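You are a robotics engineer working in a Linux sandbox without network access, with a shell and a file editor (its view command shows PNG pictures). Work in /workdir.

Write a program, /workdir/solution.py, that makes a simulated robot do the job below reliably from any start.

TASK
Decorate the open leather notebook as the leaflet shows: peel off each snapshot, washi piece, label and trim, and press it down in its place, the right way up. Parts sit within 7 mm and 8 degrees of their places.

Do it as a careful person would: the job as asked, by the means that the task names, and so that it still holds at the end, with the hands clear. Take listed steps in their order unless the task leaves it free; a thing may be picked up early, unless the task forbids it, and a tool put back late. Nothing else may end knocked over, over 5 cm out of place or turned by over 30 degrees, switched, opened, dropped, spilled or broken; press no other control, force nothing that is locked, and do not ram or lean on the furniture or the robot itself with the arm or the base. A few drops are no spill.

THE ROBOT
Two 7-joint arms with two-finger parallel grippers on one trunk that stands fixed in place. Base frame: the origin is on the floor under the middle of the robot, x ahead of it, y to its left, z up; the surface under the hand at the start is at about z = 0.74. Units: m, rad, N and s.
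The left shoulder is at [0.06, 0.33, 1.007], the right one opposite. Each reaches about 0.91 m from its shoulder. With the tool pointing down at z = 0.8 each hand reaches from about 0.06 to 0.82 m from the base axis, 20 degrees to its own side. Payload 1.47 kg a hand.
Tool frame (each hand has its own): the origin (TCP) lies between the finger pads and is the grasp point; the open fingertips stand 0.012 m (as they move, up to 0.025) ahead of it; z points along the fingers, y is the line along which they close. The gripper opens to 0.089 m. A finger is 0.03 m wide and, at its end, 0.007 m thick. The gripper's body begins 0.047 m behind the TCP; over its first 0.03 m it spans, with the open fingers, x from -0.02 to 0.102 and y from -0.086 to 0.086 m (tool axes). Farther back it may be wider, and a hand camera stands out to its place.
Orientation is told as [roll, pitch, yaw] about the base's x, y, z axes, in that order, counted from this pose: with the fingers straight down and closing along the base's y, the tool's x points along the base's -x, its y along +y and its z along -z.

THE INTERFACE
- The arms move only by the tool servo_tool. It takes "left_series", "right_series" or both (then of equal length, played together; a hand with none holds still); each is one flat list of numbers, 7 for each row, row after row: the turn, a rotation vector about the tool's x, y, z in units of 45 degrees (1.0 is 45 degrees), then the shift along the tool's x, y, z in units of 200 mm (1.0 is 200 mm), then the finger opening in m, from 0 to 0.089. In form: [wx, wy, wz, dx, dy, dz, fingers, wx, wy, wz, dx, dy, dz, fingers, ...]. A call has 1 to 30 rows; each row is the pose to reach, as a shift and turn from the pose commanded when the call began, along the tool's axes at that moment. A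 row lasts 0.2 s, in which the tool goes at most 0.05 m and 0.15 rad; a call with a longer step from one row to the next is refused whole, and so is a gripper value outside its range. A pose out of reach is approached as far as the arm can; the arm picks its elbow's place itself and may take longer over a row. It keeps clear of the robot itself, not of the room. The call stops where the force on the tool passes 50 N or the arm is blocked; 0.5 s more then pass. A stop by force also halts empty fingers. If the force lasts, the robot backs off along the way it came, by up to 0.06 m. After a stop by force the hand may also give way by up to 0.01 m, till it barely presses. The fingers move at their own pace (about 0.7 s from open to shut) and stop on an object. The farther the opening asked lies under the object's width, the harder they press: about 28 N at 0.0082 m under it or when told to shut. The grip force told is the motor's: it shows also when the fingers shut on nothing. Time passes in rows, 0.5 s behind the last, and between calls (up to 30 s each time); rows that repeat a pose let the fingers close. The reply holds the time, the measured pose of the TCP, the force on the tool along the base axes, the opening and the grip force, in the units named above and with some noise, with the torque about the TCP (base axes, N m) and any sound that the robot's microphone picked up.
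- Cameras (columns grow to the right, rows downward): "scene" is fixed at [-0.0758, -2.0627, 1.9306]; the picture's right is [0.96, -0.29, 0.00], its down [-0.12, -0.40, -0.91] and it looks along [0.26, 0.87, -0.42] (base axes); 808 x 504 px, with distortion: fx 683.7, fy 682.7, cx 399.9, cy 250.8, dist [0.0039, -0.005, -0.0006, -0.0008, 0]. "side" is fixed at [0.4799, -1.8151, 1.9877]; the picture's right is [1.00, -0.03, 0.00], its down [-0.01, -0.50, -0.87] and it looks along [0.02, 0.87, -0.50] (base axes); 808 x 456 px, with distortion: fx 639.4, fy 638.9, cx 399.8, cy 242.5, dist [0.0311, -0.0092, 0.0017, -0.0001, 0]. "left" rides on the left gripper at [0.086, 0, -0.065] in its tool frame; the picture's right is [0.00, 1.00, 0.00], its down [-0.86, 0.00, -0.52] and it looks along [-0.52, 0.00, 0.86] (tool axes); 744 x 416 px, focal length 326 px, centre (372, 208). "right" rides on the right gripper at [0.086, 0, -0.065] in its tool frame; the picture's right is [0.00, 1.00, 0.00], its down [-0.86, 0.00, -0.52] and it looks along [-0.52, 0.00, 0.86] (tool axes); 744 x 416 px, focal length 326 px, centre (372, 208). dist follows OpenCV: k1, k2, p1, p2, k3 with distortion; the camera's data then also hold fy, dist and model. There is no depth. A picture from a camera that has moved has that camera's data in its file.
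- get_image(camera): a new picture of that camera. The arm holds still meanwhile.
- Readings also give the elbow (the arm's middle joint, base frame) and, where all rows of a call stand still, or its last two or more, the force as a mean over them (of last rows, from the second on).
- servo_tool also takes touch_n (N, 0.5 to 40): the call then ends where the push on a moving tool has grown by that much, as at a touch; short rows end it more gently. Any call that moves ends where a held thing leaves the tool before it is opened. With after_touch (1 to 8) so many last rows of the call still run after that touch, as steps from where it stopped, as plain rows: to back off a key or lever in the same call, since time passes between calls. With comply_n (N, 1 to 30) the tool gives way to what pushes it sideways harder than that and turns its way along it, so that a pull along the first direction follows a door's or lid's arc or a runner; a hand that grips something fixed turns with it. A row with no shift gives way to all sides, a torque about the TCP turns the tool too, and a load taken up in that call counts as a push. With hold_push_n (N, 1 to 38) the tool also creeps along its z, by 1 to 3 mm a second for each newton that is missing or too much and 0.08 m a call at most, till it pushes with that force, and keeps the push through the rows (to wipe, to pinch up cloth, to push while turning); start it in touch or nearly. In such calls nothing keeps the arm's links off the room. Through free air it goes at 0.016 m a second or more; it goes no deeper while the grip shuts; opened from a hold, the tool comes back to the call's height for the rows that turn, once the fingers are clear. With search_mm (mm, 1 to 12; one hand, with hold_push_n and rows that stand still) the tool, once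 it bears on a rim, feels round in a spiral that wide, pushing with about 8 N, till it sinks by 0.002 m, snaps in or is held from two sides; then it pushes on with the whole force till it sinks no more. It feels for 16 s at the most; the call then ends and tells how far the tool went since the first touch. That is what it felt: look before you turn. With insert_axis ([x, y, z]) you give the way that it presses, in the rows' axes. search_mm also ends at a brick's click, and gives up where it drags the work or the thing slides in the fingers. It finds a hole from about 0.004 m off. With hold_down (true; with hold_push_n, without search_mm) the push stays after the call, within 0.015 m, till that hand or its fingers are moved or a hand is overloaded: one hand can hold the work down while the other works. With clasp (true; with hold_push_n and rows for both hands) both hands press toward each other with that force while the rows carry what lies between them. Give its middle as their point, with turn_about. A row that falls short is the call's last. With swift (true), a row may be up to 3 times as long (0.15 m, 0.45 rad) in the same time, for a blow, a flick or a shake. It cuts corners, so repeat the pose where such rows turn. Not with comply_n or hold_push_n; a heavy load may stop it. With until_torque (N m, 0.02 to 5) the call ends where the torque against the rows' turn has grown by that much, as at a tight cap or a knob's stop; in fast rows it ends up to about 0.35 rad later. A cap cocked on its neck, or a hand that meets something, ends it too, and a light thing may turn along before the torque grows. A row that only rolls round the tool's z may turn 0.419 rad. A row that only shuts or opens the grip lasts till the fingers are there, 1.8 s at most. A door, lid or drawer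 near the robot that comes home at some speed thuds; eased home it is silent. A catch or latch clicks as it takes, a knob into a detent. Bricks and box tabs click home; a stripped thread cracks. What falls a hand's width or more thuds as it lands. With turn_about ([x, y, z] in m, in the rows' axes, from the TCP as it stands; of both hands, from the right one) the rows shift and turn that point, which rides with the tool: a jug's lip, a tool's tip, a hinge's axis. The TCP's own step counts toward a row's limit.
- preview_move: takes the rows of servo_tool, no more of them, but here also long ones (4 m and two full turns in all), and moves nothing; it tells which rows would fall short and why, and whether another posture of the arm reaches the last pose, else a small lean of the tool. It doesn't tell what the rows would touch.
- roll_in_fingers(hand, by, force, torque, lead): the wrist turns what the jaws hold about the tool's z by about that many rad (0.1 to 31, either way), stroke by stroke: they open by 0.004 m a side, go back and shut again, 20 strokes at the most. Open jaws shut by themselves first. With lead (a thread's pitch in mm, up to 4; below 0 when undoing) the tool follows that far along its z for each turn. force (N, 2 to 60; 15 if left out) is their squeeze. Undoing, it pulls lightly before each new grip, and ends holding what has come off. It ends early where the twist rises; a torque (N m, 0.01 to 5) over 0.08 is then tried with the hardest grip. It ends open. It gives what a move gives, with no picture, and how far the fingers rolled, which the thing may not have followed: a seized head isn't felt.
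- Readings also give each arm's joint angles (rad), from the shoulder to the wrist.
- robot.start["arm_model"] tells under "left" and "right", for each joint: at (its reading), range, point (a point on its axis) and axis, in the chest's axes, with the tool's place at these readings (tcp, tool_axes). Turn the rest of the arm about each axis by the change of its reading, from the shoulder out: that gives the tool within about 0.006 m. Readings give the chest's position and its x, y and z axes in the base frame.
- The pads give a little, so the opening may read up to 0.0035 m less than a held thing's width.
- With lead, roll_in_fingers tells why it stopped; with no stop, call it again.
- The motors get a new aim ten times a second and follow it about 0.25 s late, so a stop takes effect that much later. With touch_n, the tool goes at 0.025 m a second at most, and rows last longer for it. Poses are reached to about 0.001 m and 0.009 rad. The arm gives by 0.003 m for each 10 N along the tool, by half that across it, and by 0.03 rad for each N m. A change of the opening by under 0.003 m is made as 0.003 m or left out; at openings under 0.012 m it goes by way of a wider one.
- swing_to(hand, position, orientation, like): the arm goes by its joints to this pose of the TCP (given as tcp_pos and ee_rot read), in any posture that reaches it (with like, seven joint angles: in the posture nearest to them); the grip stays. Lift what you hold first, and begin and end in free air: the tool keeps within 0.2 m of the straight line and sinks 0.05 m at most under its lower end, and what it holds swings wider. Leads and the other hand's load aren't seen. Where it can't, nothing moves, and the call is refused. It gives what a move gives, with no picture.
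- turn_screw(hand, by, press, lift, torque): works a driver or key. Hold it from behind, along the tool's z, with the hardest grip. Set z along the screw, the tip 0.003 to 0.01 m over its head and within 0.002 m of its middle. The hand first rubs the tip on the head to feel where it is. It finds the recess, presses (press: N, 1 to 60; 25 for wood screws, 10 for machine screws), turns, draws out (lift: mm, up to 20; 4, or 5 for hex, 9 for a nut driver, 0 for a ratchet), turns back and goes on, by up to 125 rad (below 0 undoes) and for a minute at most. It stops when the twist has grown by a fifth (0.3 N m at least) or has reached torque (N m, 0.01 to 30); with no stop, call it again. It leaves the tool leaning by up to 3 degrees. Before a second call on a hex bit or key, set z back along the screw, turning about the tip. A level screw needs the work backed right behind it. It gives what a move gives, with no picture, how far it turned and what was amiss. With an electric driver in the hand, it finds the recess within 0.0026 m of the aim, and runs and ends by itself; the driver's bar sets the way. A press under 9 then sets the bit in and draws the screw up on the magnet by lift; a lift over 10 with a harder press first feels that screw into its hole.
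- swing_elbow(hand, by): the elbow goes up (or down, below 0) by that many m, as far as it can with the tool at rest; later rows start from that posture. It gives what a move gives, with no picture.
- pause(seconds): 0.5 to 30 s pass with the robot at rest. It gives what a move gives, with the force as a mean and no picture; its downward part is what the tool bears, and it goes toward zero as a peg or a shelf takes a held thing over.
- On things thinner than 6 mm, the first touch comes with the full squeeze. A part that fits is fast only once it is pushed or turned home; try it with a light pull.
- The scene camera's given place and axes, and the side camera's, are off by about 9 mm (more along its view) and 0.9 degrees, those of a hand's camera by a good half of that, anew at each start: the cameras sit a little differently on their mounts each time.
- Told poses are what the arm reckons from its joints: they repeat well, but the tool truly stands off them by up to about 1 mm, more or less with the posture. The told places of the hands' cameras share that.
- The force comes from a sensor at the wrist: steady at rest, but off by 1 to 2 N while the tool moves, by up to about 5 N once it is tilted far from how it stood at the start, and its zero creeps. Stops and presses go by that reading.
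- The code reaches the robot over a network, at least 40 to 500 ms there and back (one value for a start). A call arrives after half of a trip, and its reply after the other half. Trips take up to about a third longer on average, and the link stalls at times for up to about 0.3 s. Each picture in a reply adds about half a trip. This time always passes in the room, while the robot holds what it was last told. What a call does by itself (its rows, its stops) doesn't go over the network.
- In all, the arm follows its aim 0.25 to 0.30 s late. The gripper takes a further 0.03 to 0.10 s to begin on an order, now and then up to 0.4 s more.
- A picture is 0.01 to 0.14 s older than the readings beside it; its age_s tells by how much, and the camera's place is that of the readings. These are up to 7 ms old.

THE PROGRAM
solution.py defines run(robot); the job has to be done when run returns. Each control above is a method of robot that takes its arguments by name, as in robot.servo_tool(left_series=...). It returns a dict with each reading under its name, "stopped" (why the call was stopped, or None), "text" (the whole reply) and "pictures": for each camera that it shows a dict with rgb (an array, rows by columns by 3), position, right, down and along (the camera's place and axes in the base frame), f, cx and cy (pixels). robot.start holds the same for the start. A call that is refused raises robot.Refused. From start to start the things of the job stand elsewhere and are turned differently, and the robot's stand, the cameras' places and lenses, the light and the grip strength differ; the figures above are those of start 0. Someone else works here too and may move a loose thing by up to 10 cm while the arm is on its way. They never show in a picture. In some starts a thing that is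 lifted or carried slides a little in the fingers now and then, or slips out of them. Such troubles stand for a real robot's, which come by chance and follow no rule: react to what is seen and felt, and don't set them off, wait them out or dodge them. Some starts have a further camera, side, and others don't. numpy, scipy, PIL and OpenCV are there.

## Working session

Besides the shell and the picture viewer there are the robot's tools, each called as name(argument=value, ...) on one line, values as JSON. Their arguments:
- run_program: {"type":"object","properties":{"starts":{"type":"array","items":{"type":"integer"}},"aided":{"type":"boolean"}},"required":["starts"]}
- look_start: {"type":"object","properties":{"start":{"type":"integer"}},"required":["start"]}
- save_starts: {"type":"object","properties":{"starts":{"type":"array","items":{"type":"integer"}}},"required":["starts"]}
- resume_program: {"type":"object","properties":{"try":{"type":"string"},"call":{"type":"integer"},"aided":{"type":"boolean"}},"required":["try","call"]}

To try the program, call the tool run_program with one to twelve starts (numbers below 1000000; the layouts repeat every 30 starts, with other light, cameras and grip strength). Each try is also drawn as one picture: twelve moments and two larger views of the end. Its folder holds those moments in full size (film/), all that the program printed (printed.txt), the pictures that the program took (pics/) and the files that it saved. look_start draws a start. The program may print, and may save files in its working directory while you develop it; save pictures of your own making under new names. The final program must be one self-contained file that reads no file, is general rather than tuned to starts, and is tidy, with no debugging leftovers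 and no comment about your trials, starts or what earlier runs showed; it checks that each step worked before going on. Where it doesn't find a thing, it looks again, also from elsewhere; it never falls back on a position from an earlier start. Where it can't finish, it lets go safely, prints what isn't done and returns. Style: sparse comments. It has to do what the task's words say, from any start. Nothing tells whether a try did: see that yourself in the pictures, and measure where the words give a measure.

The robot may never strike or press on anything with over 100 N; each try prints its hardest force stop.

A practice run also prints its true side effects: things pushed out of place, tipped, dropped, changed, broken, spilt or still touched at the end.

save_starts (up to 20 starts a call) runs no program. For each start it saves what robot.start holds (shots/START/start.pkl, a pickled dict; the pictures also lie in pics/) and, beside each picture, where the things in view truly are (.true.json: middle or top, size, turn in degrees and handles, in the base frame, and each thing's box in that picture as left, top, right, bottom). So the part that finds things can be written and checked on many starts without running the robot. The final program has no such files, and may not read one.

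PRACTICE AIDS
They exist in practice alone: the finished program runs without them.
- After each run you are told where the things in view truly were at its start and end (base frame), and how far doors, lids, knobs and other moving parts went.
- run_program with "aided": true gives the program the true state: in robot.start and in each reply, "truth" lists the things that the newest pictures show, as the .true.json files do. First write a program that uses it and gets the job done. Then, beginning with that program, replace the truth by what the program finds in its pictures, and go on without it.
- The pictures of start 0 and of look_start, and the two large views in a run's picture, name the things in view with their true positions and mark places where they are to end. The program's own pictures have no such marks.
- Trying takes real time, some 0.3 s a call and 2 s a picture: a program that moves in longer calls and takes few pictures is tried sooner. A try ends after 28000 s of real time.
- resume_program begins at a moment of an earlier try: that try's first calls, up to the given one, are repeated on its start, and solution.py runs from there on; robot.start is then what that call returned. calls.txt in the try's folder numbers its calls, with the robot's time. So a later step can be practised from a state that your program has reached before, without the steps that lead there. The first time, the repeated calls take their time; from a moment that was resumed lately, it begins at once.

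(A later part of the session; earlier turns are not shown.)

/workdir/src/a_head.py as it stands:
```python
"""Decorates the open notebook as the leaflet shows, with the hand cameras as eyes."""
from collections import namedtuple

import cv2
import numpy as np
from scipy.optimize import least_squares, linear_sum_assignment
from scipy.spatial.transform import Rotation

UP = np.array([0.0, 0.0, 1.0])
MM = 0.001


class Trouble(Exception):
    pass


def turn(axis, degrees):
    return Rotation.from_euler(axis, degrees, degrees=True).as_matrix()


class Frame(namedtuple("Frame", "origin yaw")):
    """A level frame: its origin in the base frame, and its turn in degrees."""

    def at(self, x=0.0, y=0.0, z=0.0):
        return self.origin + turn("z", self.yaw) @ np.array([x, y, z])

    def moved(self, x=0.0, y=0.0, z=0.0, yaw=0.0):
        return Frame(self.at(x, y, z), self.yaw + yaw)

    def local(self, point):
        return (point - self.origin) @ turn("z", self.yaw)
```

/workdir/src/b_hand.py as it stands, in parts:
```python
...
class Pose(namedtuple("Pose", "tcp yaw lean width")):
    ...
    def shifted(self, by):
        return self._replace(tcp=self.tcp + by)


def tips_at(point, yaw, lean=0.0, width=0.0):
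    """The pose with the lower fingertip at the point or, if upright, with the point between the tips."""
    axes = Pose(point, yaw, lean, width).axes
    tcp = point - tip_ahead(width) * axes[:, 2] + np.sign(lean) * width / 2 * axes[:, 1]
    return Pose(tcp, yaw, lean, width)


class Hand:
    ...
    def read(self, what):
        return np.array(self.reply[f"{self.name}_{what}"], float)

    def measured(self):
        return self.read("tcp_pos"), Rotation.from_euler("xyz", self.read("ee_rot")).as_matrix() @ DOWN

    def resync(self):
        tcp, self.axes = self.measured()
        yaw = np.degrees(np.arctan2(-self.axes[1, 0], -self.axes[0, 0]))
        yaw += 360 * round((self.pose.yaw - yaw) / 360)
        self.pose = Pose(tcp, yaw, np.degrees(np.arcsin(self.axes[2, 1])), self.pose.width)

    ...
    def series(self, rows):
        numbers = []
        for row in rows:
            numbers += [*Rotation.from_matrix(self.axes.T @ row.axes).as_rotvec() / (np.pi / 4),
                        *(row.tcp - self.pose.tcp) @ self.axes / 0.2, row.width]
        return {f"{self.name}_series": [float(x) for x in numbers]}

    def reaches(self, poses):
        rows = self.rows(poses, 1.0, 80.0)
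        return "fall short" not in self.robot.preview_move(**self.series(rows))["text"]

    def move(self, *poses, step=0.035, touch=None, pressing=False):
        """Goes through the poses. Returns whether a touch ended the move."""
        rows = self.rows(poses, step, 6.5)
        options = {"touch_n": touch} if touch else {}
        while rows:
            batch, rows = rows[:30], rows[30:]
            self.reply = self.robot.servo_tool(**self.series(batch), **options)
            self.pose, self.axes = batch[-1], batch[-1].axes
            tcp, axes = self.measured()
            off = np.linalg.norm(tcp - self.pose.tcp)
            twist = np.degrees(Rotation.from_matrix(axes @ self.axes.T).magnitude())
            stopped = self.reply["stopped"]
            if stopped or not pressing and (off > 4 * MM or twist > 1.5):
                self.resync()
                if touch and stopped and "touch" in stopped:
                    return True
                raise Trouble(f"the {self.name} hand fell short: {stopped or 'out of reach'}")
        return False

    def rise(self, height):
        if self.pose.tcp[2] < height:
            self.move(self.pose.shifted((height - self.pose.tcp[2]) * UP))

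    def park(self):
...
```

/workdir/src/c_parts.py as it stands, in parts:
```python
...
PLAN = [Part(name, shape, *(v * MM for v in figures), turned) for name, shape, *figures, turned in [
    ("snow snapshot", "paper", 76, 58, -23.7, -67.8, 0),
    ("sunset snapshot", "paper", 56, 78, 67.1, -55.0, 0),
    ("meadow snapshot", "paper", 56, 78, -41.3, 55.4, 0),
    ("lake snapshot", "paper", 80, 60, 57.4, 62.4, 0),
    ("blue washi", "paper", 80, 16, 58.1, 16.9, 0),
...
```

resume_program(try="030_start4", call=43, aided=true)

```text
start 4: the program ran to its end; ended at 81 s after 28 calls; force stops 0; side effects: spread sunset is still touched; picture: runs/043_start4/film.png
truly, at the start (base frame, m): small lake snapshot middle [0.498, 0.397, 0.819], turned -90.0 degrees; small meadow snapshot middle [0.486, 0.292, 0.819], turned -90.0 degrees; small sunset snapshot middle [0.486, -0.092, 0.819], turned -90.0 degrees; small snow snapshot middle [0.496, -0.197, 0.819], turned -90.0 degrees; long beige washi piece middle [0.348, 0.315, 0.787], turned 0.0 degrees; long teal washi piece middle [0.348, 0.265, 0.787], turned 0.0 degrees; long red washi piece middle [0.348, -0.065, 0.787], turned 0.0 degrees; long blue washi piece middle [0.348, -0.115, 0.787], turned 0.0 degrees; yellow caption label middle [0.485, 0.482, 0.819], turned 0.0 degrees; pink caption label middle [0.485, -0.282, 0.819], turned 0.0 degrees; stick-on wax seal middle [0.337, 0.39, 0.79], turned -90.0 degrees; stick-on gold star middle [0.338, 0.46, 0.79], turned -90.0 degrees; stick-on purple heart middle [0.337, -0.19, 0.79], turned -90.0 degrees; stick-on mint button middle [0.337, -0.26, 0.79], turned -90.0 degrees; sticker project board middle [0.405, 0.1, 0.779], turned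 -90.0 degrees; open leather notebook middle [0.44, 0.1, 0.75], turned -90.0 degrees
truly, at the end (base frame, m): small lake snapshot middle [0.498, 0.397, 0.819], turned -90.0 degrees; small meadow snapshot middle [0.486, 0.292, 0.819], turned -90.0 degrees; small sunset snapshot middle [0.494, -0.092, 0.829], turned -90.0 degrees; small snow snapshot middle [0.416, 0.033, 0.753], turned -90.0 degrees; long beige washi piece middle [0.348, 0.315, 0.787], turned 0.0 degrees; long teal washi piece middle [0.348, 0.265, 0.787], turned 0.0 degrees; long red washi piece middle [0.348, -0.065, 0.787], turned 0.0 degrees; long blue washi piece middle [0.348, -0.115, 0.787], turned 0.0 degrees; yellow caption label middle [0.485, 0.482, 0.819], turned 0.0 degrees; pink caption label middle [0.485, -0.282, 0.819], turned 0.0 degrees; stick-on wax seal middle [0.337, 0.39, 0.79], turned -90.0 degrees; stick-on gold star middle [0.338, 0.46, 0.79], turned -90.0 degrees; stick-on purple heart middle [0.337, -0.19, 0.79], turned -90.0 degrees; stick-on mint button middle [0.337, -0.26, 0.79], turned -90.0 degrees; open leather notebook middle [0.44, 0.1, 0.75], turned -90.0 degrees; sticker project board middle [0.405, 0.1, 0.779], turned -90.0 degrees
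sunset under [ 0.2 -1.  -0.8] [0.486, -0.092, 0.819] 0 [0.819, 0.819]
sunset -10 [ 0.4 -0.8 -0.9] [0.486, -0.092, 0.819] 0 [0.819, 0.82]
sunset -7 [ 0.5 -0.4 -1.1] [0.486, -0.092, 0.821] 0 [0.819, 0.822]
sunset -4 [ 0.2 -1.  -0.9] [0.486, -0.092, 0.822] 0 [0.819, 0.825]
sunset -2 [ 0.5 -0.5 -1. ] [0.487, -0.092, 0.823] 0 [0.819, 0.827]
sunset -1 [ 0.6 -0.6 -1.1] [0.487, -0.092, 0.823] 0 [0.819, 0.828]
sunset 0 [ 0.2 -0.8 -1.2] [0.487, -0.092, 0.824] 0 [0.819, 0.828]
sunset 1 [ 0.7 -0.6 -2.6] [0.487, -0.092, 0.824] 0 [0.819, 0.829]
sunset 2 [ 0.7 -0.7 -3.8] [0.487, -0.092, 0.825] 0 [0.819, 0.831]
sunset 3 [ 0.1 -0.6 -5.1] [0.489, -0.092, 0.827] 0 [0.819, 0.834]
sunset 4 [-2.2 -1.5 -3.7] [0.492, -0.092, 0.828] 0 [0.819, 0.838]
sunset 5 [-2.9 -1.5 -2.8] [0.494, -0.092, 0.829] 0 [0.819, 0.838]
```

```bash
cd /workdir && cat > exp/k11.py <<'E'
np.set_printoptions(precision=1,suppress=True,linewidth=200)
def tr(robot,key,cam='right'):
    T=robot.get_image(camera=cam)['truth']
    return [[t['centre'] for t in T if k in t['name']] for k in (key,'notebook')]
def run(robot):
    robot.start=robot.servo_tool(right_series=[0,0,0,0,0,0,0.0])
    h=Hand(robot,'right'); h.pose=h.pose._replace(width=0.0,yaw=h.pose.yaw-360*round((h.pose.yaw+90)/360))
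    c=np.array([0.415,0.033,0.753])
    P=lambda x,z: tips_at(c+np.array([x,0,z])*MM,-90)
    h.move(P(0,6)); print(h.move(P(0,-3),step=0.001,touch=0.8),h.reply['stopped'],h.read('force'),(h.pose.tcp-P(0,0).tcp)*1e3)
    z0=(h.pose.tcp-P(0,0).tcp)[2]*1e3
    x=0;s=1
    for d in (0.6,1.2,1.8,2.4,3.2,4,5,6.5,8):
        h.move(P(x,z0-d),P(x,z0-d),P(x,z0-d),pressing=True); f=h.read('force')
        h.move(P(x,z0-0.7),P(x,z0-0.7),pressing=True); f1=h.read('force'); a=tr(robot,'snow')
        x+=5*s; s=-s
        h.move(P(x,z0-0.7),step=0.002,pressing=True); print(d,f,f1,a,'drag to',x,h.read('force'),(h.read('tcp_pos')-P(0,0).tcp)*1e3,tr(robot,'snow'))
E
cat src/a_head.py src/b_hand.py src/c_parts.py exp/k11.py > solution.py
```

```text
(no output)
```

resume_program(try="030_start4", call=33, aided=true)

```text
start 4: the program crashed; ended at 53 s after 3 calls; force stops 0; side effects: none; picture: runs/044_start4/film.png
truly, at the start (base frame, m): small lake snapshot middle [0.498, 0.397, 0.819], turned -90.0 degrees; small meadow snapshot middle [0.486, 0.292, 0.819], turned -90.0 degrees; small sunset snapshot middle [0.486, -0.092, 0.819], turned -90.0 degrees; small snow snapshot middle [0.496, -0.197, 0.819], turned -90.0 degrees; long beige washi piece middle [0.348, 0.315, 0.787], turned 0.0 degrees; long teal washi piece middle [0.348, 0.265, 0.787], turned 0.0 degrees; long red washi piece middle [0.348, -0.065, 0.787], turned 0.0 degrees; long blue washi piece middle [0.348, -0.115, 0.787], turned 0.0 degrees; yellow caption label middle [0.485, 0.482, 0.819], turned 0.0 degrees; pink caption label middle [0.485, -0.282, 0.819], turned 0.0 degrees; stick-on wax seal middle [0.337, 0.39, 0.79], turned -90.0 degrees; stick-on gold star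 middle [0.338, 0.46, 0.79], turned -90.0 degrees; stick-on purple heart middle [0.337, -0.19, 0.79], turned -90.0 degrees; stick-on mint button middle [0.337, -0.26, 0.79], turned -90.0 degrees; sticker project board middle [0.405, 0.1, 0.779], turned -90.0 degrees; open leather notebook middle [0.44, 0.1, 0.75], turned -90.0 degrees
truly, at the end (base frame, m): small lake snapshot middle [0.498, 0.397, 0.819], turned -90.0 degrees; small meadow snapshot middle [0.486, 0.292, 0.819], turned -90.0 degrees; small sunset snapshot middle [0.486, -0.092, 0.819], turned -90.0 degrees; small snow snapshot middle [0.415, 0.033, 0.753], turned -90.0 degrees; long beige washi piece middle [0.348, 0.315, 0.787], turned 0.0 degrees; long teal washi piece middle [0.348, 0.265, 0.787], turned 0.0 degrees; long red washi piece middle [0.348, -0.065, 0.787], turned 0.0 degrees; long blue washi piece middle [0.348, -0.115, 0.787], turned 0.0 degrees; yellow caption label middle [0.485, 0.482, 0.819], turned 0.0 degrees; pink caption label middle [0.485, -0.282, 0.819], turned 0.0 degrees; stick-on wax seal middle [0.337, 0.39, 0.79], turned -90.0 degrees; stick-on gold star middle [0.338, 0.46, 0.79], turned -90.0 degrees; stick-on purple heart middle [0.337, -0.19, 0.79], turned -90.0 degrees; stick-on mint button middle [0.337, -0.26, 0.79], turned -90.0 degrees; sticker project board middle [0.405, 0.1, 0.779], turned -90.0 degrees; open leather notebook middle [0.44, 0.1, 0.75], turned -90.0 degrees
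Traceback (most recent call last):
  File "solution.py", line 172, in run
    h.move(P(0,6)); print(h.move(P(0,-3),step=0.001,touch=0.8),h.reply['stopped'],h.read('force'),(h.pose.tcp-P(0,0).tcp)*1e3)
                          ~~~~~~^^^^^^^^^^^^^^^^^^^^^^^^^^^^^^
  File "solution.py", line 122, in move
    raise Trouble(f"the {self.name} hand fell short: {stopped or 'out of reach'}")
<run_path>.Trouble: the right hand fell short: stopped in row 4 (right hand): the force on the tool changed by as much as was asked; the commanded pose now lies on the row's line, as far along as the tool got
```

```bash
cd /workdir && python3 - <<'E'
s=open('src/b_hand.py').read()
a=s.index("    def move(self"); b=s.index("    def rise(")
s=s[:a]+'''    def move(self, *poses, step=0.035, pressing=False):
        rows = self.rows(poses, step, 6.5)
        while rows:
            batch, rows = rows[:30], rows[30:]
            self.reply = self.robot.servo_tool(**self.series(batch))
            self.pose, self.axes = batch[-1], batch[-1].axes
            tcp, axes = self.measured()
            off = np.linalg.norm(tcp - self.pose.tcp)
            twist = np.degrees(Rotation.from_matrix(axes @ self.axes.T).magnitude())
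            stopped = self.reply["stopped"]
            if stopped or not pressing and (off > 4 * MM or twist > 1.5):
                self.resync()
                raise Trouble(f"the {self.name} hand fell short: {stopped or 'out of reach'}")

    def feel(self, depth, force, step=1.5 * MM):
        """Goes straight down by at most depth. Returns whether it touched something."""
        start, rows = self.pose, self.rows([self.pose.shifted(-depth * UP)], step, 6.5)[:30]
        self.reply = self.robot.servo_tool(**self.series(rows), touch_n=force)
        stopped = self.reply["stopped"]
        if stopped and "as was asked" not in stopped:
            self.resync()
            raise Trouble(f"the {self.name} hand fell short: {stopped}")
        self.pose = start.shifted((self.read("tcp_pos")[2] - start.tcp[2]) * UP) if stopped else rows[-1]
        return bool(stopped)

'''+s[b:]
open('src/b_hand.py','w').write(s)
s=open('exp/k11.py').read()
s=s.replace("h.move(P(0,-3),step=0.001,touch=0.8)","h.feel(0.009,0.8,0.001)")
open('exp/k11.py','w').write(s)
E
cat src/a_head.py src/b_hand.py src/c_parts.py exp/k11.py > solution.py
```

```text
(no output)
```

resume_program(try="030_start4", call=33, aided=true)

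```text
start 4: the program ran to its end; ended at 89 s after 48 calls; force stops 0; side effects: none; picture: runs/045_start4/film.png
truly, at the start (base frame, m): small lake snapshot middle [0.498, 0.397, 0.819], turned -90.0 degrees; small meadow snapshot middle [0.486, 0.292, 0.819], turned -90.0 degrees; small sunset snapshot middle [0.486, -0.092, 0.819], turned -90.0 degrees; small snow snapshot middle [0.496, -0.197, 0.819], turned -90.0 degrees; long beige washi piece middle [0.348, 0.315, 0.787], turned 0.0 degrees; long teal washi piece middle [0.348, 0.265, 0.787], turned 0.0 degrees; long red washi piece middle [0.348, -0.065, 0.787], turned 0.0 degrees; long blue washi piece middle [0.348, -0.115, 0.787], turned 0.0 degrees; yellow caption label middle [0.485, 0.482, 0.819], turned 0.0 degrees; pink caption label middle [0.485, -0.282, 0.819], turned 0.0 degrees; stick-on wax seal middle [0.337, 0.39, 0.79], turned -90.0 degrees; stick-on gold star middle [0.338, 0.46, 0.79], turned -90.0 degrees; stick-on purple heart middle [0.337, -0.19, 0.79], turned -90.0 degrees; stick-on mint button middle [0.337, -0.26, 0.79], turned -90.0 degrees; sticker project board middle [0.405, 0.1, 0.779], turned -90.0 degrees; open leather notebook middle [0.44, 0.1, 0.75], turned -90.0 degrees
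truly, at the end (base frame, m): small lake snapshot middle [0.498, 0.397, 0.819], turned -90.0 degrees; small meadow snapshot middle [0.486, 0.292, 0.819], turned -90.0 degrees; small sunset snapshot middle [0.486, -0.092, 0.819], turned -90.0 degrees; small snow snapshot middle [0.415, 0.033, 0.753], turned -90.0 degrees; long beige washi piece middle [0.348, 0.315, 0.787], turned 0.0 degrees; long teal washi piece middle [0.348, 0.265, 0.787], turned 0.0 degrees; long red washi piece middle [0.348, -0.065, 0.787], turned 0.0 degrees; long blue washi piece middle [0.348, -0.115, 0.787], turned 0.0 degrees; yellow caption label middle [0.485, 0.482, 0.819], turned 0.0 degrees; pink caption label middle [0.485, -0.282, 0.819], turned 0.0 degrees; stick-on wax seal middle [0.337, 0.39, 0.79], turned -90.0 degrees; stick-on gold star middle [0.338, 0.46, 0.79], turned -90.0 degrees; stick-on purple heart middle [0.337, -0.19, 0.79], turned -90.0 degrees; stick-on mint button middle [0.337, -0.26, 0.79], turned -90.0 degrees; sticker project board middle [0.405, 0.1, 0.779], turned -90.0 degrees; open leather notebook middle [0.44, 0.1, 0.75], turned -90.0 degrees
True stopped in row 4 (right hand): the force on the tool changed by as much as was asked; the commanded pose now lies on the row's line, as far along as the tool got [-0.5  0.1 -0.1] [0.  0.  4.5]
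0.6 [ 0.2 -0.1  0. ] [0.1 0.2 0.3] [[[0.415, 0.033, 0.753]], [[0.44, 0.1, 0.75]]] drag to 5 [-0.4  0.2 -0.7] [ 4.5 -0.2  3.8] [[[0.415, 0.033, 0.753]], [[0.44, 0.1, 0.75]]]
1.2 [ 0.1  0.1 -0.7] [-0.4 -0.1 -0.2] [[[0.415, 0.033, 0.753]], [[0.44, 0.1, 0.75]]] drag to 0 [0.  0.  0.1] [-0.6  0.2  3.5] [[[0.415, 0.033, 0.753]], [[0.44, 0.1, 0.75]]]
1.8 [ 0.1  0.2 -0.2] [ 0.  -0.1  0. ] [[[0.415, 0.033, 0.753]], [[0.44, 0.1, 0.75]]] drag to 5 [0.  0.2 0. ] [ 4.6 -0.4  3.8] [[[0.415, 0.033, 0.753]], [[0.44, 0.1, 0.75]]]
2.4 [ 0.   0.1 -0.1] [-0.1  0.3 -0.3] [[[0.415, 0.033, 0.753]], [[0.44, 0.1, 0.75]]] drag to 0 [ 0.1  0.6 -0.3] [-0.5  0.1  3.2] [[[0.415, 0.033, 0.753]], [[0.44, 0.1, 0.75]]]
3.2 [0.  0.2 0.2] [ 0.3  0.4 -0.4] [[[0.415, 0.033, 0.753]], [[0.44, 0.1, 0.75]]] drag to 5 [ 0.   0.2 -0.2] [ 4.9 -0.1  3.3] [[[0.415, 0.033, 0.753]], [[0.44, 0.1, 0.75]]]
4 [-0.1 -0.2  0.8] [0.2 0.3 0. ] [[[0.415, 0.033, 0.753]], [[0.44, 0.1, 0.75]]] drag to 0 [0.1 0.3 0.1] [0.2 0.2 3.2] [[[0.415, 0.033, 0.753]], [[0.44, 0.1, 0.75]]]
5 [1.4 0.6 2.3] [ 0.   0.  -0.6] [[[0.415, 0.033, 0.753]], [[0.44, 0.1, 0.75]]] drag to 5 [-0.2 -0.1 -0.1] [ 4.6 -0.3  3.6] [[[0.415, 0.033, 0.753]], [[0.44, 0.1, 0.75]]]
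6.5 [-1.6 -1.8  6.1] [ 0.1 -0.3 -0.6] [[[0.415, 0.033, 0.753]], [[0.44, 0.1, 0.75]]] drag to 0 [ 0.  -0.1 -0.1] [-0.3  0.   3. ] [[[0.415, 0.033, 0.753]], [[0.44, 0.1, 0.75]]]
8 [-1.5 -1.   8.6] [ 0.  -0.4  0. ] [[[0.415, 0.033, 0.753]], [[0.44, 0.1, 0.75]]] drag to 5 [ 0.   0.4 -0.1] [ 4.8 -0.1  3.8] [[[0.415, 0.033, 0.753]], [[0.44, 0.1, 0.75]]]
```

```bash
cd /workdir && python3 - <<'E'
s=open('exp/k11.py').read()
a=s.index("    h.move(P(0,6))"); b=s.index("    x=0;s=1")
s=s[:a]+"    h.move(P(0,3)); z0=0.6\n"+s[b:]
s=s.replace("(0.6,1.2,1.8,2.4,3.2,4,5,6.5,8)","(0.7,1.2,1.8,2.4,3.2,4.2,5.5,7.5)")
open('exp/k11.py','w').write(s)
E
cat src/a_head.py src/b_hand.py src/c_parts.py exp/k11.py > solution.py
```

```text
(no output)
```

resume_program(try="030_start4", call=33, aided=true)

```text
start 4: the program ran to its end; ended at 83 s after 42 calls; force stops 0; side effects: spread snow is still touched; picture: runs/046_start4/film.png
truly, at the start (base frame, m): small lake snapshot middle [0.498, 0.397, 0.819], turned -90.0 degrees; small meadow snapshot middle [0.486, 0.292, 0.819], turned -90.0 degrees; small sunset snapshot middle [0.486, -0.092, 0.819], turned -90.0 degrees; small snow snapshot middle [0.496, -0.197, 0.819], turned -90.0 degrees; long beige washi piece middle [0.348, 0.315, 0.787], turned 0.0 degrees; long teal washi piece middle [0.348, 0.265, 0.787], turned 0.0 degrees; long red washi piece middle [0.348, -0.065, 0.787], turned 0.0 degrees; long blue washi piece middle [0.348, -0.115, 0.787], turned 0.0 degrees; yellow caption label middle [0.485, 0.482, 0.819], turned 0.0 degrees; pink caption label middle [0.485, -0.282, 0.819], turned 0.0 degrees; stick-on wax seal middle [0.337, 0.39, 0.79], turned -90.0 degrees; stick-on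 gold star middle [0.338, 0.46, 0.79], turned -90.0 degrees; stick-on purple heart middle [0.337, -0.19, 0.79], turned -90.0 degrees; stick-on mint button middle [0.337, -0.26, 0.79], turned -90.0 degrees; sticker project board middle [0.405, 0.1, 0.779], turned -90.0 degrees; open leather notebook middle [0.44, 0.1, 0.75], turned -90.0 degrees
truly, at the end (base frame, m): small lake snapshot middle [0.498, 0.397, 0.819], turned -90.0 degrees; small meadow snapshot middle [0.486, 0.292, 0.819], turned -90.0 degrees; small sunset snapshot middle [0.486, -0.092, 0.819], turned -90.0 degrees; small snow snapshot middle [0.416, 0.033, 0.753], turned -90.0 degrees; long beige washi piece middle [0.348, 0.315, 0.787], turned 0.0 degrees; long teal washi piece middle [0.348, 0.265, 0.787], turned 0.0 degrees; long red washi piece middle [0.348, -0.065, 0.787], turned 0.0 degrees; long blue washi piece middle [0.348, -0.115, 0.787], turned 0.0 degrees; yellow caption label middle [0.485, 0.482, 0.819], turned 0.0 degrees; pink caption label middle [0.485, -0.282, 0.819], turned 0.0 degrees; stick-on wax seal middle [0.337, 0.39, 0.79], turned -90.0 degrees; stick-on gold star middle [0.338, 0.46, 0.79], turned -90.0 degrees; stick-on purple heart middle [0.337, -0.19, 0.79], turned -90.0 degrees; stick-on mint button middle [0.337, -0.26, 0.79], turned -90.0 degrees; sticker project board middle [0.405, 0.1, 0.779], turned -90.0 degrees; open leather notebook middle [0.44, 0.1, 0.75], turned -90.0 degrees
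0.7 [ 0.3 -0.1  1.3] [0.5 0.3 1.7] [[[0.415, 0.033, 0.753]], [[0.44, 0.1, 0.75]]] drag to 5 [-2.   0.1  2.5] [3.9 0.  0.4] [[[0.415, 0.033, 0.753]], [[0.44, 0.1, 0.75]]]
1.2 [-1.9  0.3  2.6] [-1.9  0.2  2.3] [[[0.415, 0.033, 0.753]], [[0.44, 0.1, 0.75]]] drag to 0 [1.6 0.  2. ] [1.  0.  0.4] [[[0.415, 0.033, 0.753]], [[0.44, 0.1, 0.75]]]
1.8 [-0.3 -0.9  2.5] [ 0.  -0.6  2.4] [[[0.415, 0.033, 0.753]], [[0.44, 0.1, 0.75]]] drag to 5 [-1.5  0.2  2.8] [4.4 0.3 0.4] [[[0.415, 0.033, 0.753]], [[0.44, 0.1, 0.75]]]
2.4 [-1.7 -0.9  5.4] [-1.  -0.1  2.7] [[[0.416, 0.033, 0.753]], [[0.44, 0.1, 0.75]]] drag to 0 [1.4 0.1 2. ] [0.5 0.3 0.6] [[[0.415, 0.033, 0.753]], [[0.44, 0.1, 0.75]]]
3.2 [ 0.7 -1.3  6.4] [0.6 0.4 1.4] [[[0.415, 0.033, 0.753]], [[0.44, 0.1, 0.75]]] drag to 5 [-1.4  0.5  2.8] [ 4.4 -0.2  0.4] [[[0.415, 0.033, 0.753]], [[0.44, 0.1, 0.75]]]
4.2 [-3.3 -2.6  9.3] [-0.1  0.4  1. ] [[[0.416, 0.033, 0.753]], [[0.44, 0.1, 0.75]]] drag to 0 [1.3 0.4 1.4] [0.6 0.1 0.3] [[[0.416, 0.033, 0.753]], [[0.44, 0.1, 0.75]]]
5.5 [-3.  -4.2 10.7] [-0.3 -1.   2.6] [[[0.416, 0.033, 0.753]], [[0.44, 0.1, 0.75]]] drag to 5 [-1.6  0.1  2.4] [3.8 0.3 0.5] [[[0.416, 0.033, 0.753]], [[0.44, 0.1, 0.75]]]
7.5 [-5.  -3.6 14. ] [-0.6  1.5  2.6] [[[0.416, 0.033, 0.753]], [[0.44, 0.1, 0.75]]] drag to 0 [1.5 0.1 1.8] [ 0.2 -0.2  0.5] [[[0.416, 0.033, 0.753]], [[0.44, 0.1, 0.75]]]
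```

```bash
cd /workdir && cat > exp/k12.py <<'E'
Grasp=namedtuple('Grasp','yaw side pick lay')
SRC=dict(lake=(.058,.297,.819),meadow=(.046,.192,.819),sunset=(.046,-.192,.819),snow=(.056,-.297,.819),yellow=(.045,.382,.819),pink=(.045,-.382,.819),
 beige=(-.092,.215,.787),teal=(-.092,.165,.787),red=(-.092,-.165,.787),blue=(-.092,-.215,.787),wax=(-.103,.29,.787),gold=(-.102,.36,.787),purple=(-.103,-.29,.787),mint=(-.103,-.36,.787))
def route(part,src,dst,grasp):
    pose=lambda f,x,y,z,lean,dy=0: tips_at(f.at(x,y,z),f.yaw+grasp.yaw+dy,lean*grasp.side)
    a,b,c=-part.length/2,part.length/2,max(0,part.width/2-15*MM)
    return [pose(src,0,0,.12,0),pose(src,a-.01,0,.06,grasp.pick),pose(src,a-.008,0,-.012,grasp.pick,4),pose(src,a+.04,0,.08,grasp.pick,-4),
            pose(dst,b-.03,0,.15,grasp.lay),pose(dst,b-.03,0,.06,grasp.lay,4),pose(dst,a+.01,0,0,grasp.lay,-4),pose(dst,a,0,0,-4),
            pose(dst,a,c,0,0),pose(dst,b,c,0,0),pose(dst,b,-c,0,0),pose(dst,a,-c,0,0),pose(dst,0,0,.11,0)]
def run(robot):
    hands=[Hand(robot,n) for n in('left','right')]
    for h in hands: h.park()
    for N in [(.44,-.05),(.44,0),(.44,.05),(.44,.1),(.49,-.05),(.49,.05),(.49,.15),(.54,-.05),(.54,.1),(.59,0),(.59,.15)]:
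        line=f'{N}'
        for part in PLAN[:10]:
            k=part.name.split()[0]; s=SRC[k]; src=Frame(np.array([N[0]+s[0],N[1]+s[1],s[2]]),0); dst=Frame(np.array([*N,.753]),0).moved(part.x,part.y,0,part.turn)
            line+=f' {k}:'
            for h in hands:
                for side in(1,-1):
                    best='--'
                    for pick in ((58,50,42,34) if part.length<0.06 else (40,32,22,14)):
                        g=Grasp(180*h.sign+90*side,side,pick,22 if pick>14 else 14)
                        if h.reaches(route(part,src,dst,g)): best=str(90-pick); break
                    line+=best+','
        print(line)
E
cat src/a_head.py src/b_hand.py src/c_parts.py exp/k12.py > solution.py
```

```text
(no output)
```

run_program(starts=[4], aided=true)

```text
start 4: the program ran to its end; ended at 136 s after 1023 calls; force stops 0; side effects: none; picture: runs/047_start4/film.png
truly, at the start (base frame, m): small lake snapshot middle [0.498, 0.397, 0.819], turned -90.0 degrees; small meadow snapshot middle [0.486, 0.292, 0.819], turned -90.0 degrees; small sunset snapshot middle [0.486, -0.092, 0.819], turned -90.0 degrees; small snow snapshot middle [0.496, -0.197, 0.819], turned -90.0 degrees; long beige washi piece middle [0.348, 0.315, 0.787], turned 0.0 degrees; long teal washi piece middle [0.348, 0.265, 0.787], turned 0.0 degrees; long red washi piece middle [0.348, -0.065, 0.787], turned 0.0 degrees; long blue washi piece middle [0.348, -0.115, 0.787], turned 0.0 degrees; yellow caption label middle [0.485, 0.482, 0.819], turned 0.0 degrees; pink caption label middle [0.485, -0.282, 0.819], turned 0.0 degrees; stick-on wax seal middle [0.337, 0.39, 0.79], turned -90.0 degrees; stick-on gold star middle [0.338, 0.46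, 0.79], turned -90.0 degrees; stick-on purple heart middle [0.337, -0.19, 0.79], turned -90.0 degrees; stick-on mint button middle [0.337, -0.26, 0.79], turned -90.0 degrees; sticker project board middle [0.405, 0.1, 0.779], turned -90.0 degrees; open leather notebook middle [0.44, 0.1, 0.75], turned -90.0 degrees
truly, at the end (base frame, m): small lake snapshot middle [0.498, 0.397, 0.819], turned -90.0 degrees; small meadow snapshot middle [0.486, 0.292, 0.819], turned -90.0 degrees; small sunset snapshot middle [0.486, -0.092, 0.819], turned -90.0 degrees; small snow snapshot middle [0.496, -0.197, 0.819], turned -90.0 degrees; long beige washi piece middle [0.348, 0.315, 0.787], turned 0.0 degrees; long teal washi piece middle [0.348, 0.265, 0.787], turned 0.0 degrees; long red washi piece middle [0.348, -0.065, 0.787], turned 0.0 degrees; long blue washi piece middle [0.348, -0.115, 0.787], turned 0.0 degrees; yellow caption label middle [0.485, 0.482, 0.819], turned 0.0 degrees; pink caption label middle [0.485, -0.282, 0.819], turned 0.0 degrees; stick-on wax seal middle [0.337, 0.39, 0.79], turned -90.0 degrees; stick-on gold star middle [0.338, 0.46, 0.79], turned -90.0 degrees; stick-on purple heart middle [0.337, -0.19, 0.79], turned -90.0 degrees; stick-on mint button middle [0.337, -0.26, 0.79], turned -90.0 degrees
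(0.44, -0.05) snow:--,--,50,50, sunset:--,--,32,32, meadow:40,32,32,32, lake:50,50,--,--, blue:68,68,76,76, red:58,58,68,68, teal:68,50,50,68, beige:68,68,50,58, yellow:32,32,--,--, pink:--,--,32,40,
(0.44, 0) snow:--,--,50,50, sunset:40,32,32,32, meadow:32,32,32,40, lake:50,50,--,--, blue:58,58,68,68, red:58,50,50,--, teal:68,68,50,58, beige:68,68,58,--, yellow:32,32,--,--, pink:--,--,32,--,
(0.44, 0.05) snow:--,--,50,50, sunset:32,32,32,40, meadow:32,32,--,--, lake:50,50,--,--, blue:58,50,50,68, red:58,50,50,--, teal:68,76,58,58, beige:76,--,68,--, yellow:32,32,--,--, pink:--,--,32,--,
(0.44, 0.1) snow:50,50,50,50, sunset:32,32,32,32, meadow:32,32,--,--, lake:50,50,--,--, blue:58,50,50,68, red:58,50,50,--, teal:76,--,68,--, beige:76,76,--,--, yellow:32,32,--,--, pink:--,--,32,--,
(0.49, -0.05) snow:--,--,50,50, sunset:--,--,32,32, meadow:32,32,32,32, lake:50,50,--,--, blue:50,50,68,68, red:50,50,50,76, teal:58,50,50,50, beige:68,58,50,50, yellow:32,32,--,--, pink:--,--,32,48,
(0.49, 0.05) snow:--,--,50,50, sunset:32,32,32,32, meadow:32,32,--,--, lake:50,50,--,--, blue:50,50,50,68, red:50,50,50,76, teal:68,68,50,50, beige:68,68,50,--, yellow:32,32,--,--, pink:--,--,32,--,
(0.49, 0.15) snow:50,50,50,50, sunset:32,32,32,32, meadow:32,32,--,--, lake:50,50,--,--, blue:50,50,50,50, red:50,50,50,--, teal:68,68,--,--, beige:68,68,--,--, yellow:32,32,--,--, pink:--,--,32,--,
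(0.54, -0.05) snow:--,--,50,50, sunset:--,--,32,32, meadow:32,32,--,--, lake:50,50,--,--, blue:--,--,50,50, red:50,50,50,68, teal:50,50,50,50, beige:58,58,50,--, yellow:32,32,--,--, pink:--,--,32,32,
(0.54, 0.1) snow:--,--,50,50, sunset:32,32,32,32, meadow:32,32,--,--, lake:50,50,--,--, blue:50,50,--,--, red:50,50,50,--, teal:50,68,--,--, beige:50,50,--,--, yellow:32,32,--,--, pink:--,--,32,--,
(0.59, 0) snow:--,--,50,50, sunset:--,--,32,32, meadow:32,32,--,--, lake:50,50,--,--, blue:50,50,50,50, red:50,50,50,50, teal:50,76,50,68, beige:50,50,76,--, yellow:32,32,--,--, pink:--,--,32,32,
(0.59, 0.15) snow:--,--,50,50, sunset:32,32,--,--, meadow:32,32,--,--, lake:50,50,--,--, blue:50,50,--,--, red:50,50,50,--, teal:50,50,--,--, beige:50,50,--,--, yellow:32,32,--,--, pink:--,--,32,--,
```

```bash
cd /workdir && ls && ls src exp tools && cat src/a_head.py src/b_hand.py src/c_parts.py
```

```text
exp
pics
runs
shots
solution.py
src
start0
tools
view
exp:
e1.py
e10.py
e11.py
e12.py
e13.py
e14.py
e15.py
e16.py
e17.py
e18.py
e19.py
e2.py
e20.py
e21.py
e3.py
e4.py
e5.py
e6.py
e7.py
e8.py
e9.py
feas.py
j1.py
j2.py
k1.py
k10.py
k11.py
k12.py
k2.py
k3.py
k4.py
k5.py
k6.py
k7.py
k8.py
k9.py
p1.py
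p2.py

src:
a_head.py
b_hand.py
c_parts.py

tools:
base.py
geo.py
kin.py
last.sh
mk.sh
mont.py
more.py
more2.py
truth.py
"""Decorates the open notebook as the leaflet shows, with the hand cameras as eyes."""
from collections import namedtuple

import cv2
import numpy as np
from scipy.optimize import least_squares, linear_sum_assignment
from scipy.spatial.transform import Rotation

UP = np.array([0.0, 0.0, 1.0])
MM = 0.001


class Trouble(Exception):
    pass


def turn(axis, degrees):
    return Rotation.from_euler(axis, degrees, degrees=True).as_matrix()


class Frame(namedtuple("Frame", "origin yaw")):
    """A level frame: its origin in the base frame, and its turn in degrees."""

    def at(self, x=0.0, y=0.0, z=0.0):
        return self.origin + turn("z", self.yaw) @ np.array([x, y, z])

    def moved(self, x=0.0, y=0.0, z=0.0, yaw=0.0):
        return Frame(self.at(x, y, z), self.yaw + yaw)

    def local(self, point):
        return (point - self.origin) @ turn("z", self.yaw)


# ---------------------------------------------------------------- hands

DOWN = np.diag([-1.0, 1.0, -1.0])


def tip_ahead(width):
    """How far the fingertips stand ahead of the TCP; the fingers swing on links."""
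    return np.sqrt(0.055 ** 2 - (width / 2 - 0.009) ** 2) - 0.030


class Pose(namedtuple("Pose", "tcp yaw lean width")):
    """Tool pose: yaw counts on past a full turn, lean tilts the fingers in their closing plane."""

    @property
    def axes(self):
        return turn("z", self.yaw) @ turn("x", self.lean) @ DOWN

    def shifted(self, by):
        return self._replace(tcp=self.tcp + by)


def tips_at(point, yaw, lean=0.0, width=0.0):
    """The pose with the lower fingertip at the point or, if upright, with the point between the tips."""
    axes = Pose(point, yaw, lean, width).axes
    tcp = point - tip_ahead(width) * axes[:, 2] + np.sign(lean) * width / 2 * axes[:, 1]
    return Pose(tcp, yaw, lean, width)


class Hand:
    def __init__(self, robot, name):
        self.robot, self.name = robot, name
        self.sign = 1 if name == "left" else -1
        self.mount = np.zeros(6)
        self.calibrated = False
        self.reply = robot.start
        wound = self.read("joint angles")[6] > 0
        self.pose = Pose(None, 360.0 * self.sign * wound, 0.0, min(self.read("grip_width"), 0.089))
        self.resync()

    def read(self, what):
        return np.array(self.reply[f"{self.name}_{what}"], float)

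    def measured(self):
        return self.read("tcp_pos"), Rotation.from_euler("xyz", self.read("ee_rot")).as_matrix() @ DOWN

    def resync(self):
        tcp, self.axes = self.measured()
        yaw = np.degrees(np.arctan2(-self.axes[1, 0], -self.axes[0, 0]))
        yaw += 360 * round((self.pose.yaw - yaw) / 360)
        self.pose = Pose(tcp, yaw, np.degrees(np.arcsin(self.axes[2, 1])), self.pose.width)

    def rows(self, poses, step, turn_step):
        rows, last = [], self.pose
        for pose in poses:
            swing = np.hypot(pose.yaw - last.yaw, pose.lean - last.lean)
            count = int(max(1, np.ceil(np.linalg.norm(pose.tcp - last.tcp) / step), np.ceil(swing / turn_step)))
            for k in range(1, count + 1):
                rows.append(Pose(*(a + (b - a) * k / count for a, b in zip(last[:3], pose[:3])), pose.width))
            last = pose
        return rows

    def series(self, rows):
        numbers = []
        for row in rows:
            numbers += [*Rotation.from_matrix(self.axes.T @ row.axes).as_rotvec() / (np.pi / 4),
                        *(row.tcp - self.pose.tcp) @ self.axes / 0.2, row.width]
        return {f"{self.name}_series": [float(x) for x in numbers]}

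    def reaches(self, poses):
        rows = self.rows(poses, 1.0, 80.0)
        return "fall short" not in self.robot.preview_move(**self.series(rows))["text"]

    def move(self, *poses, step=0.035, pressing=False):
        rows = self.rows(poses, step, 6.5)
        while rows:
            batch, rows = rows[:30], rows[30:]
            self.reply = self.robot.servo_tool(**self.series(batch))
            self.pose, self.axes = batch[-1], batch[-1].axes
            tcp, axes = self.measured()
            off = np.linalg.norm(tcp - self.pose.tcp)
            twist = np.degrees(Rotation.from_matrix(axes @ self.axes.T).magnitude())
            stopped = self.reply["stopped"]
            if stopped or not pressing and (off > 4 * MM or twist > 1.5):
                self.resync()
                raise Trouble(f"the {self.name} hand fell short: {stopped or 'out of reach'}")

    def feel(self, depth, force, step=1.5 * MM):
        """Goes straight down by at most depth. Returns whether it touched something."""
        start, rows = self.pose, self.rows([self.pose.shifted(-depth * UP)], step, 6.5)[:30]
        self.reply = self.robot.servo_tool(**self.series(rows), touch_n=force)
        stopped = self.reply["stopped"]
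        if stopped and "as was asked" not in stopped:
            self.resync()
            raise Trouble(f"the {self.name} hand fell short: {stopped}")
        self.pose = start.shifted((self.read("tcp_pos")[2] - start.tcp[2]) * UP) if stopped else rows[-1]
        return bool(stopped)

    def rise(self, height):
        if self.pose.tcp[2] < height:
            self.move(self.pose.shifted((height - self.pose.tcp[2]) * UP))

    def park(self):
        if self.pose.tcp[2] < 1.25:
            self.rise(1.0)
            self.move(Pose(np.array([0.37, 0.33 * self.sign, 1.30]), 180.0 * self.sign, 0.0, self.pose.width))
            self.reply = self.robot.swing_to(hand=self.name, position=self.pose.tcp.tolist(), orientation=[0, 0, np.pi],
                                             like=[0.0, -0.24, 0.0, 1.27, 0.0, 2.11, 0.0])
            self.resync()


# ---------------------------------------------------------------- the kit and the leaflet's plan

TAB = 22 * MM          # the end of each paper part that stands out over its shelf
GRIP = 10 * MM         # how much of it the fingers take
TRIM = 5 * MM          # thickness of the trims
PAGE = 6 * MM          # height of the page over the board

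Part = namedtuple("Part", "name shape length width x y turn")
PLAN = [Part(name, shape, *(v * MM for v in figures), turned) for name, shape, *figures, turned in [
    ("snow snapshot", "paper", 76, 58, -23.7, -67.8, 0),
    ("sunset snapshot", "paper", 56, 78, 67.1, -55.0, 0),
    ("meadow snapshot", "paper", 56, 78, -41.3, 55.4, 0),
    ("lake snapshot", "paper", 80, 60, 57.4, 62.4, 0),
    ("blue washi", "paper", 80, 16, 58.1, 16.9, 0),
    ("red washi", "paper", 80, 16, -71.5, -59.8, -90),
    ("teal washi", "paper", 80, 16, 26.8, -54.7, -90),
    ("beige washi", "paper", 80, 16, 2.4, 58.3, -90),
    ("yellow label", "paper", 50, 18, -86.1, 73.2, -90),
    ("pink label", "paper", 50, 18, -93.2, -72.8, -90),
    ("wax seal", "disc", 25, 25, -86.4, 25.7, 0),
    ("gold star", "star", 26, 27, -43.4, -19.6, 0),
    ("purple heart", "heart", 23, 26, -4.4, -19.5, 0),
    ("mint button", "disc", 22, 22, -91.6, -24.3, 0),
]]
```

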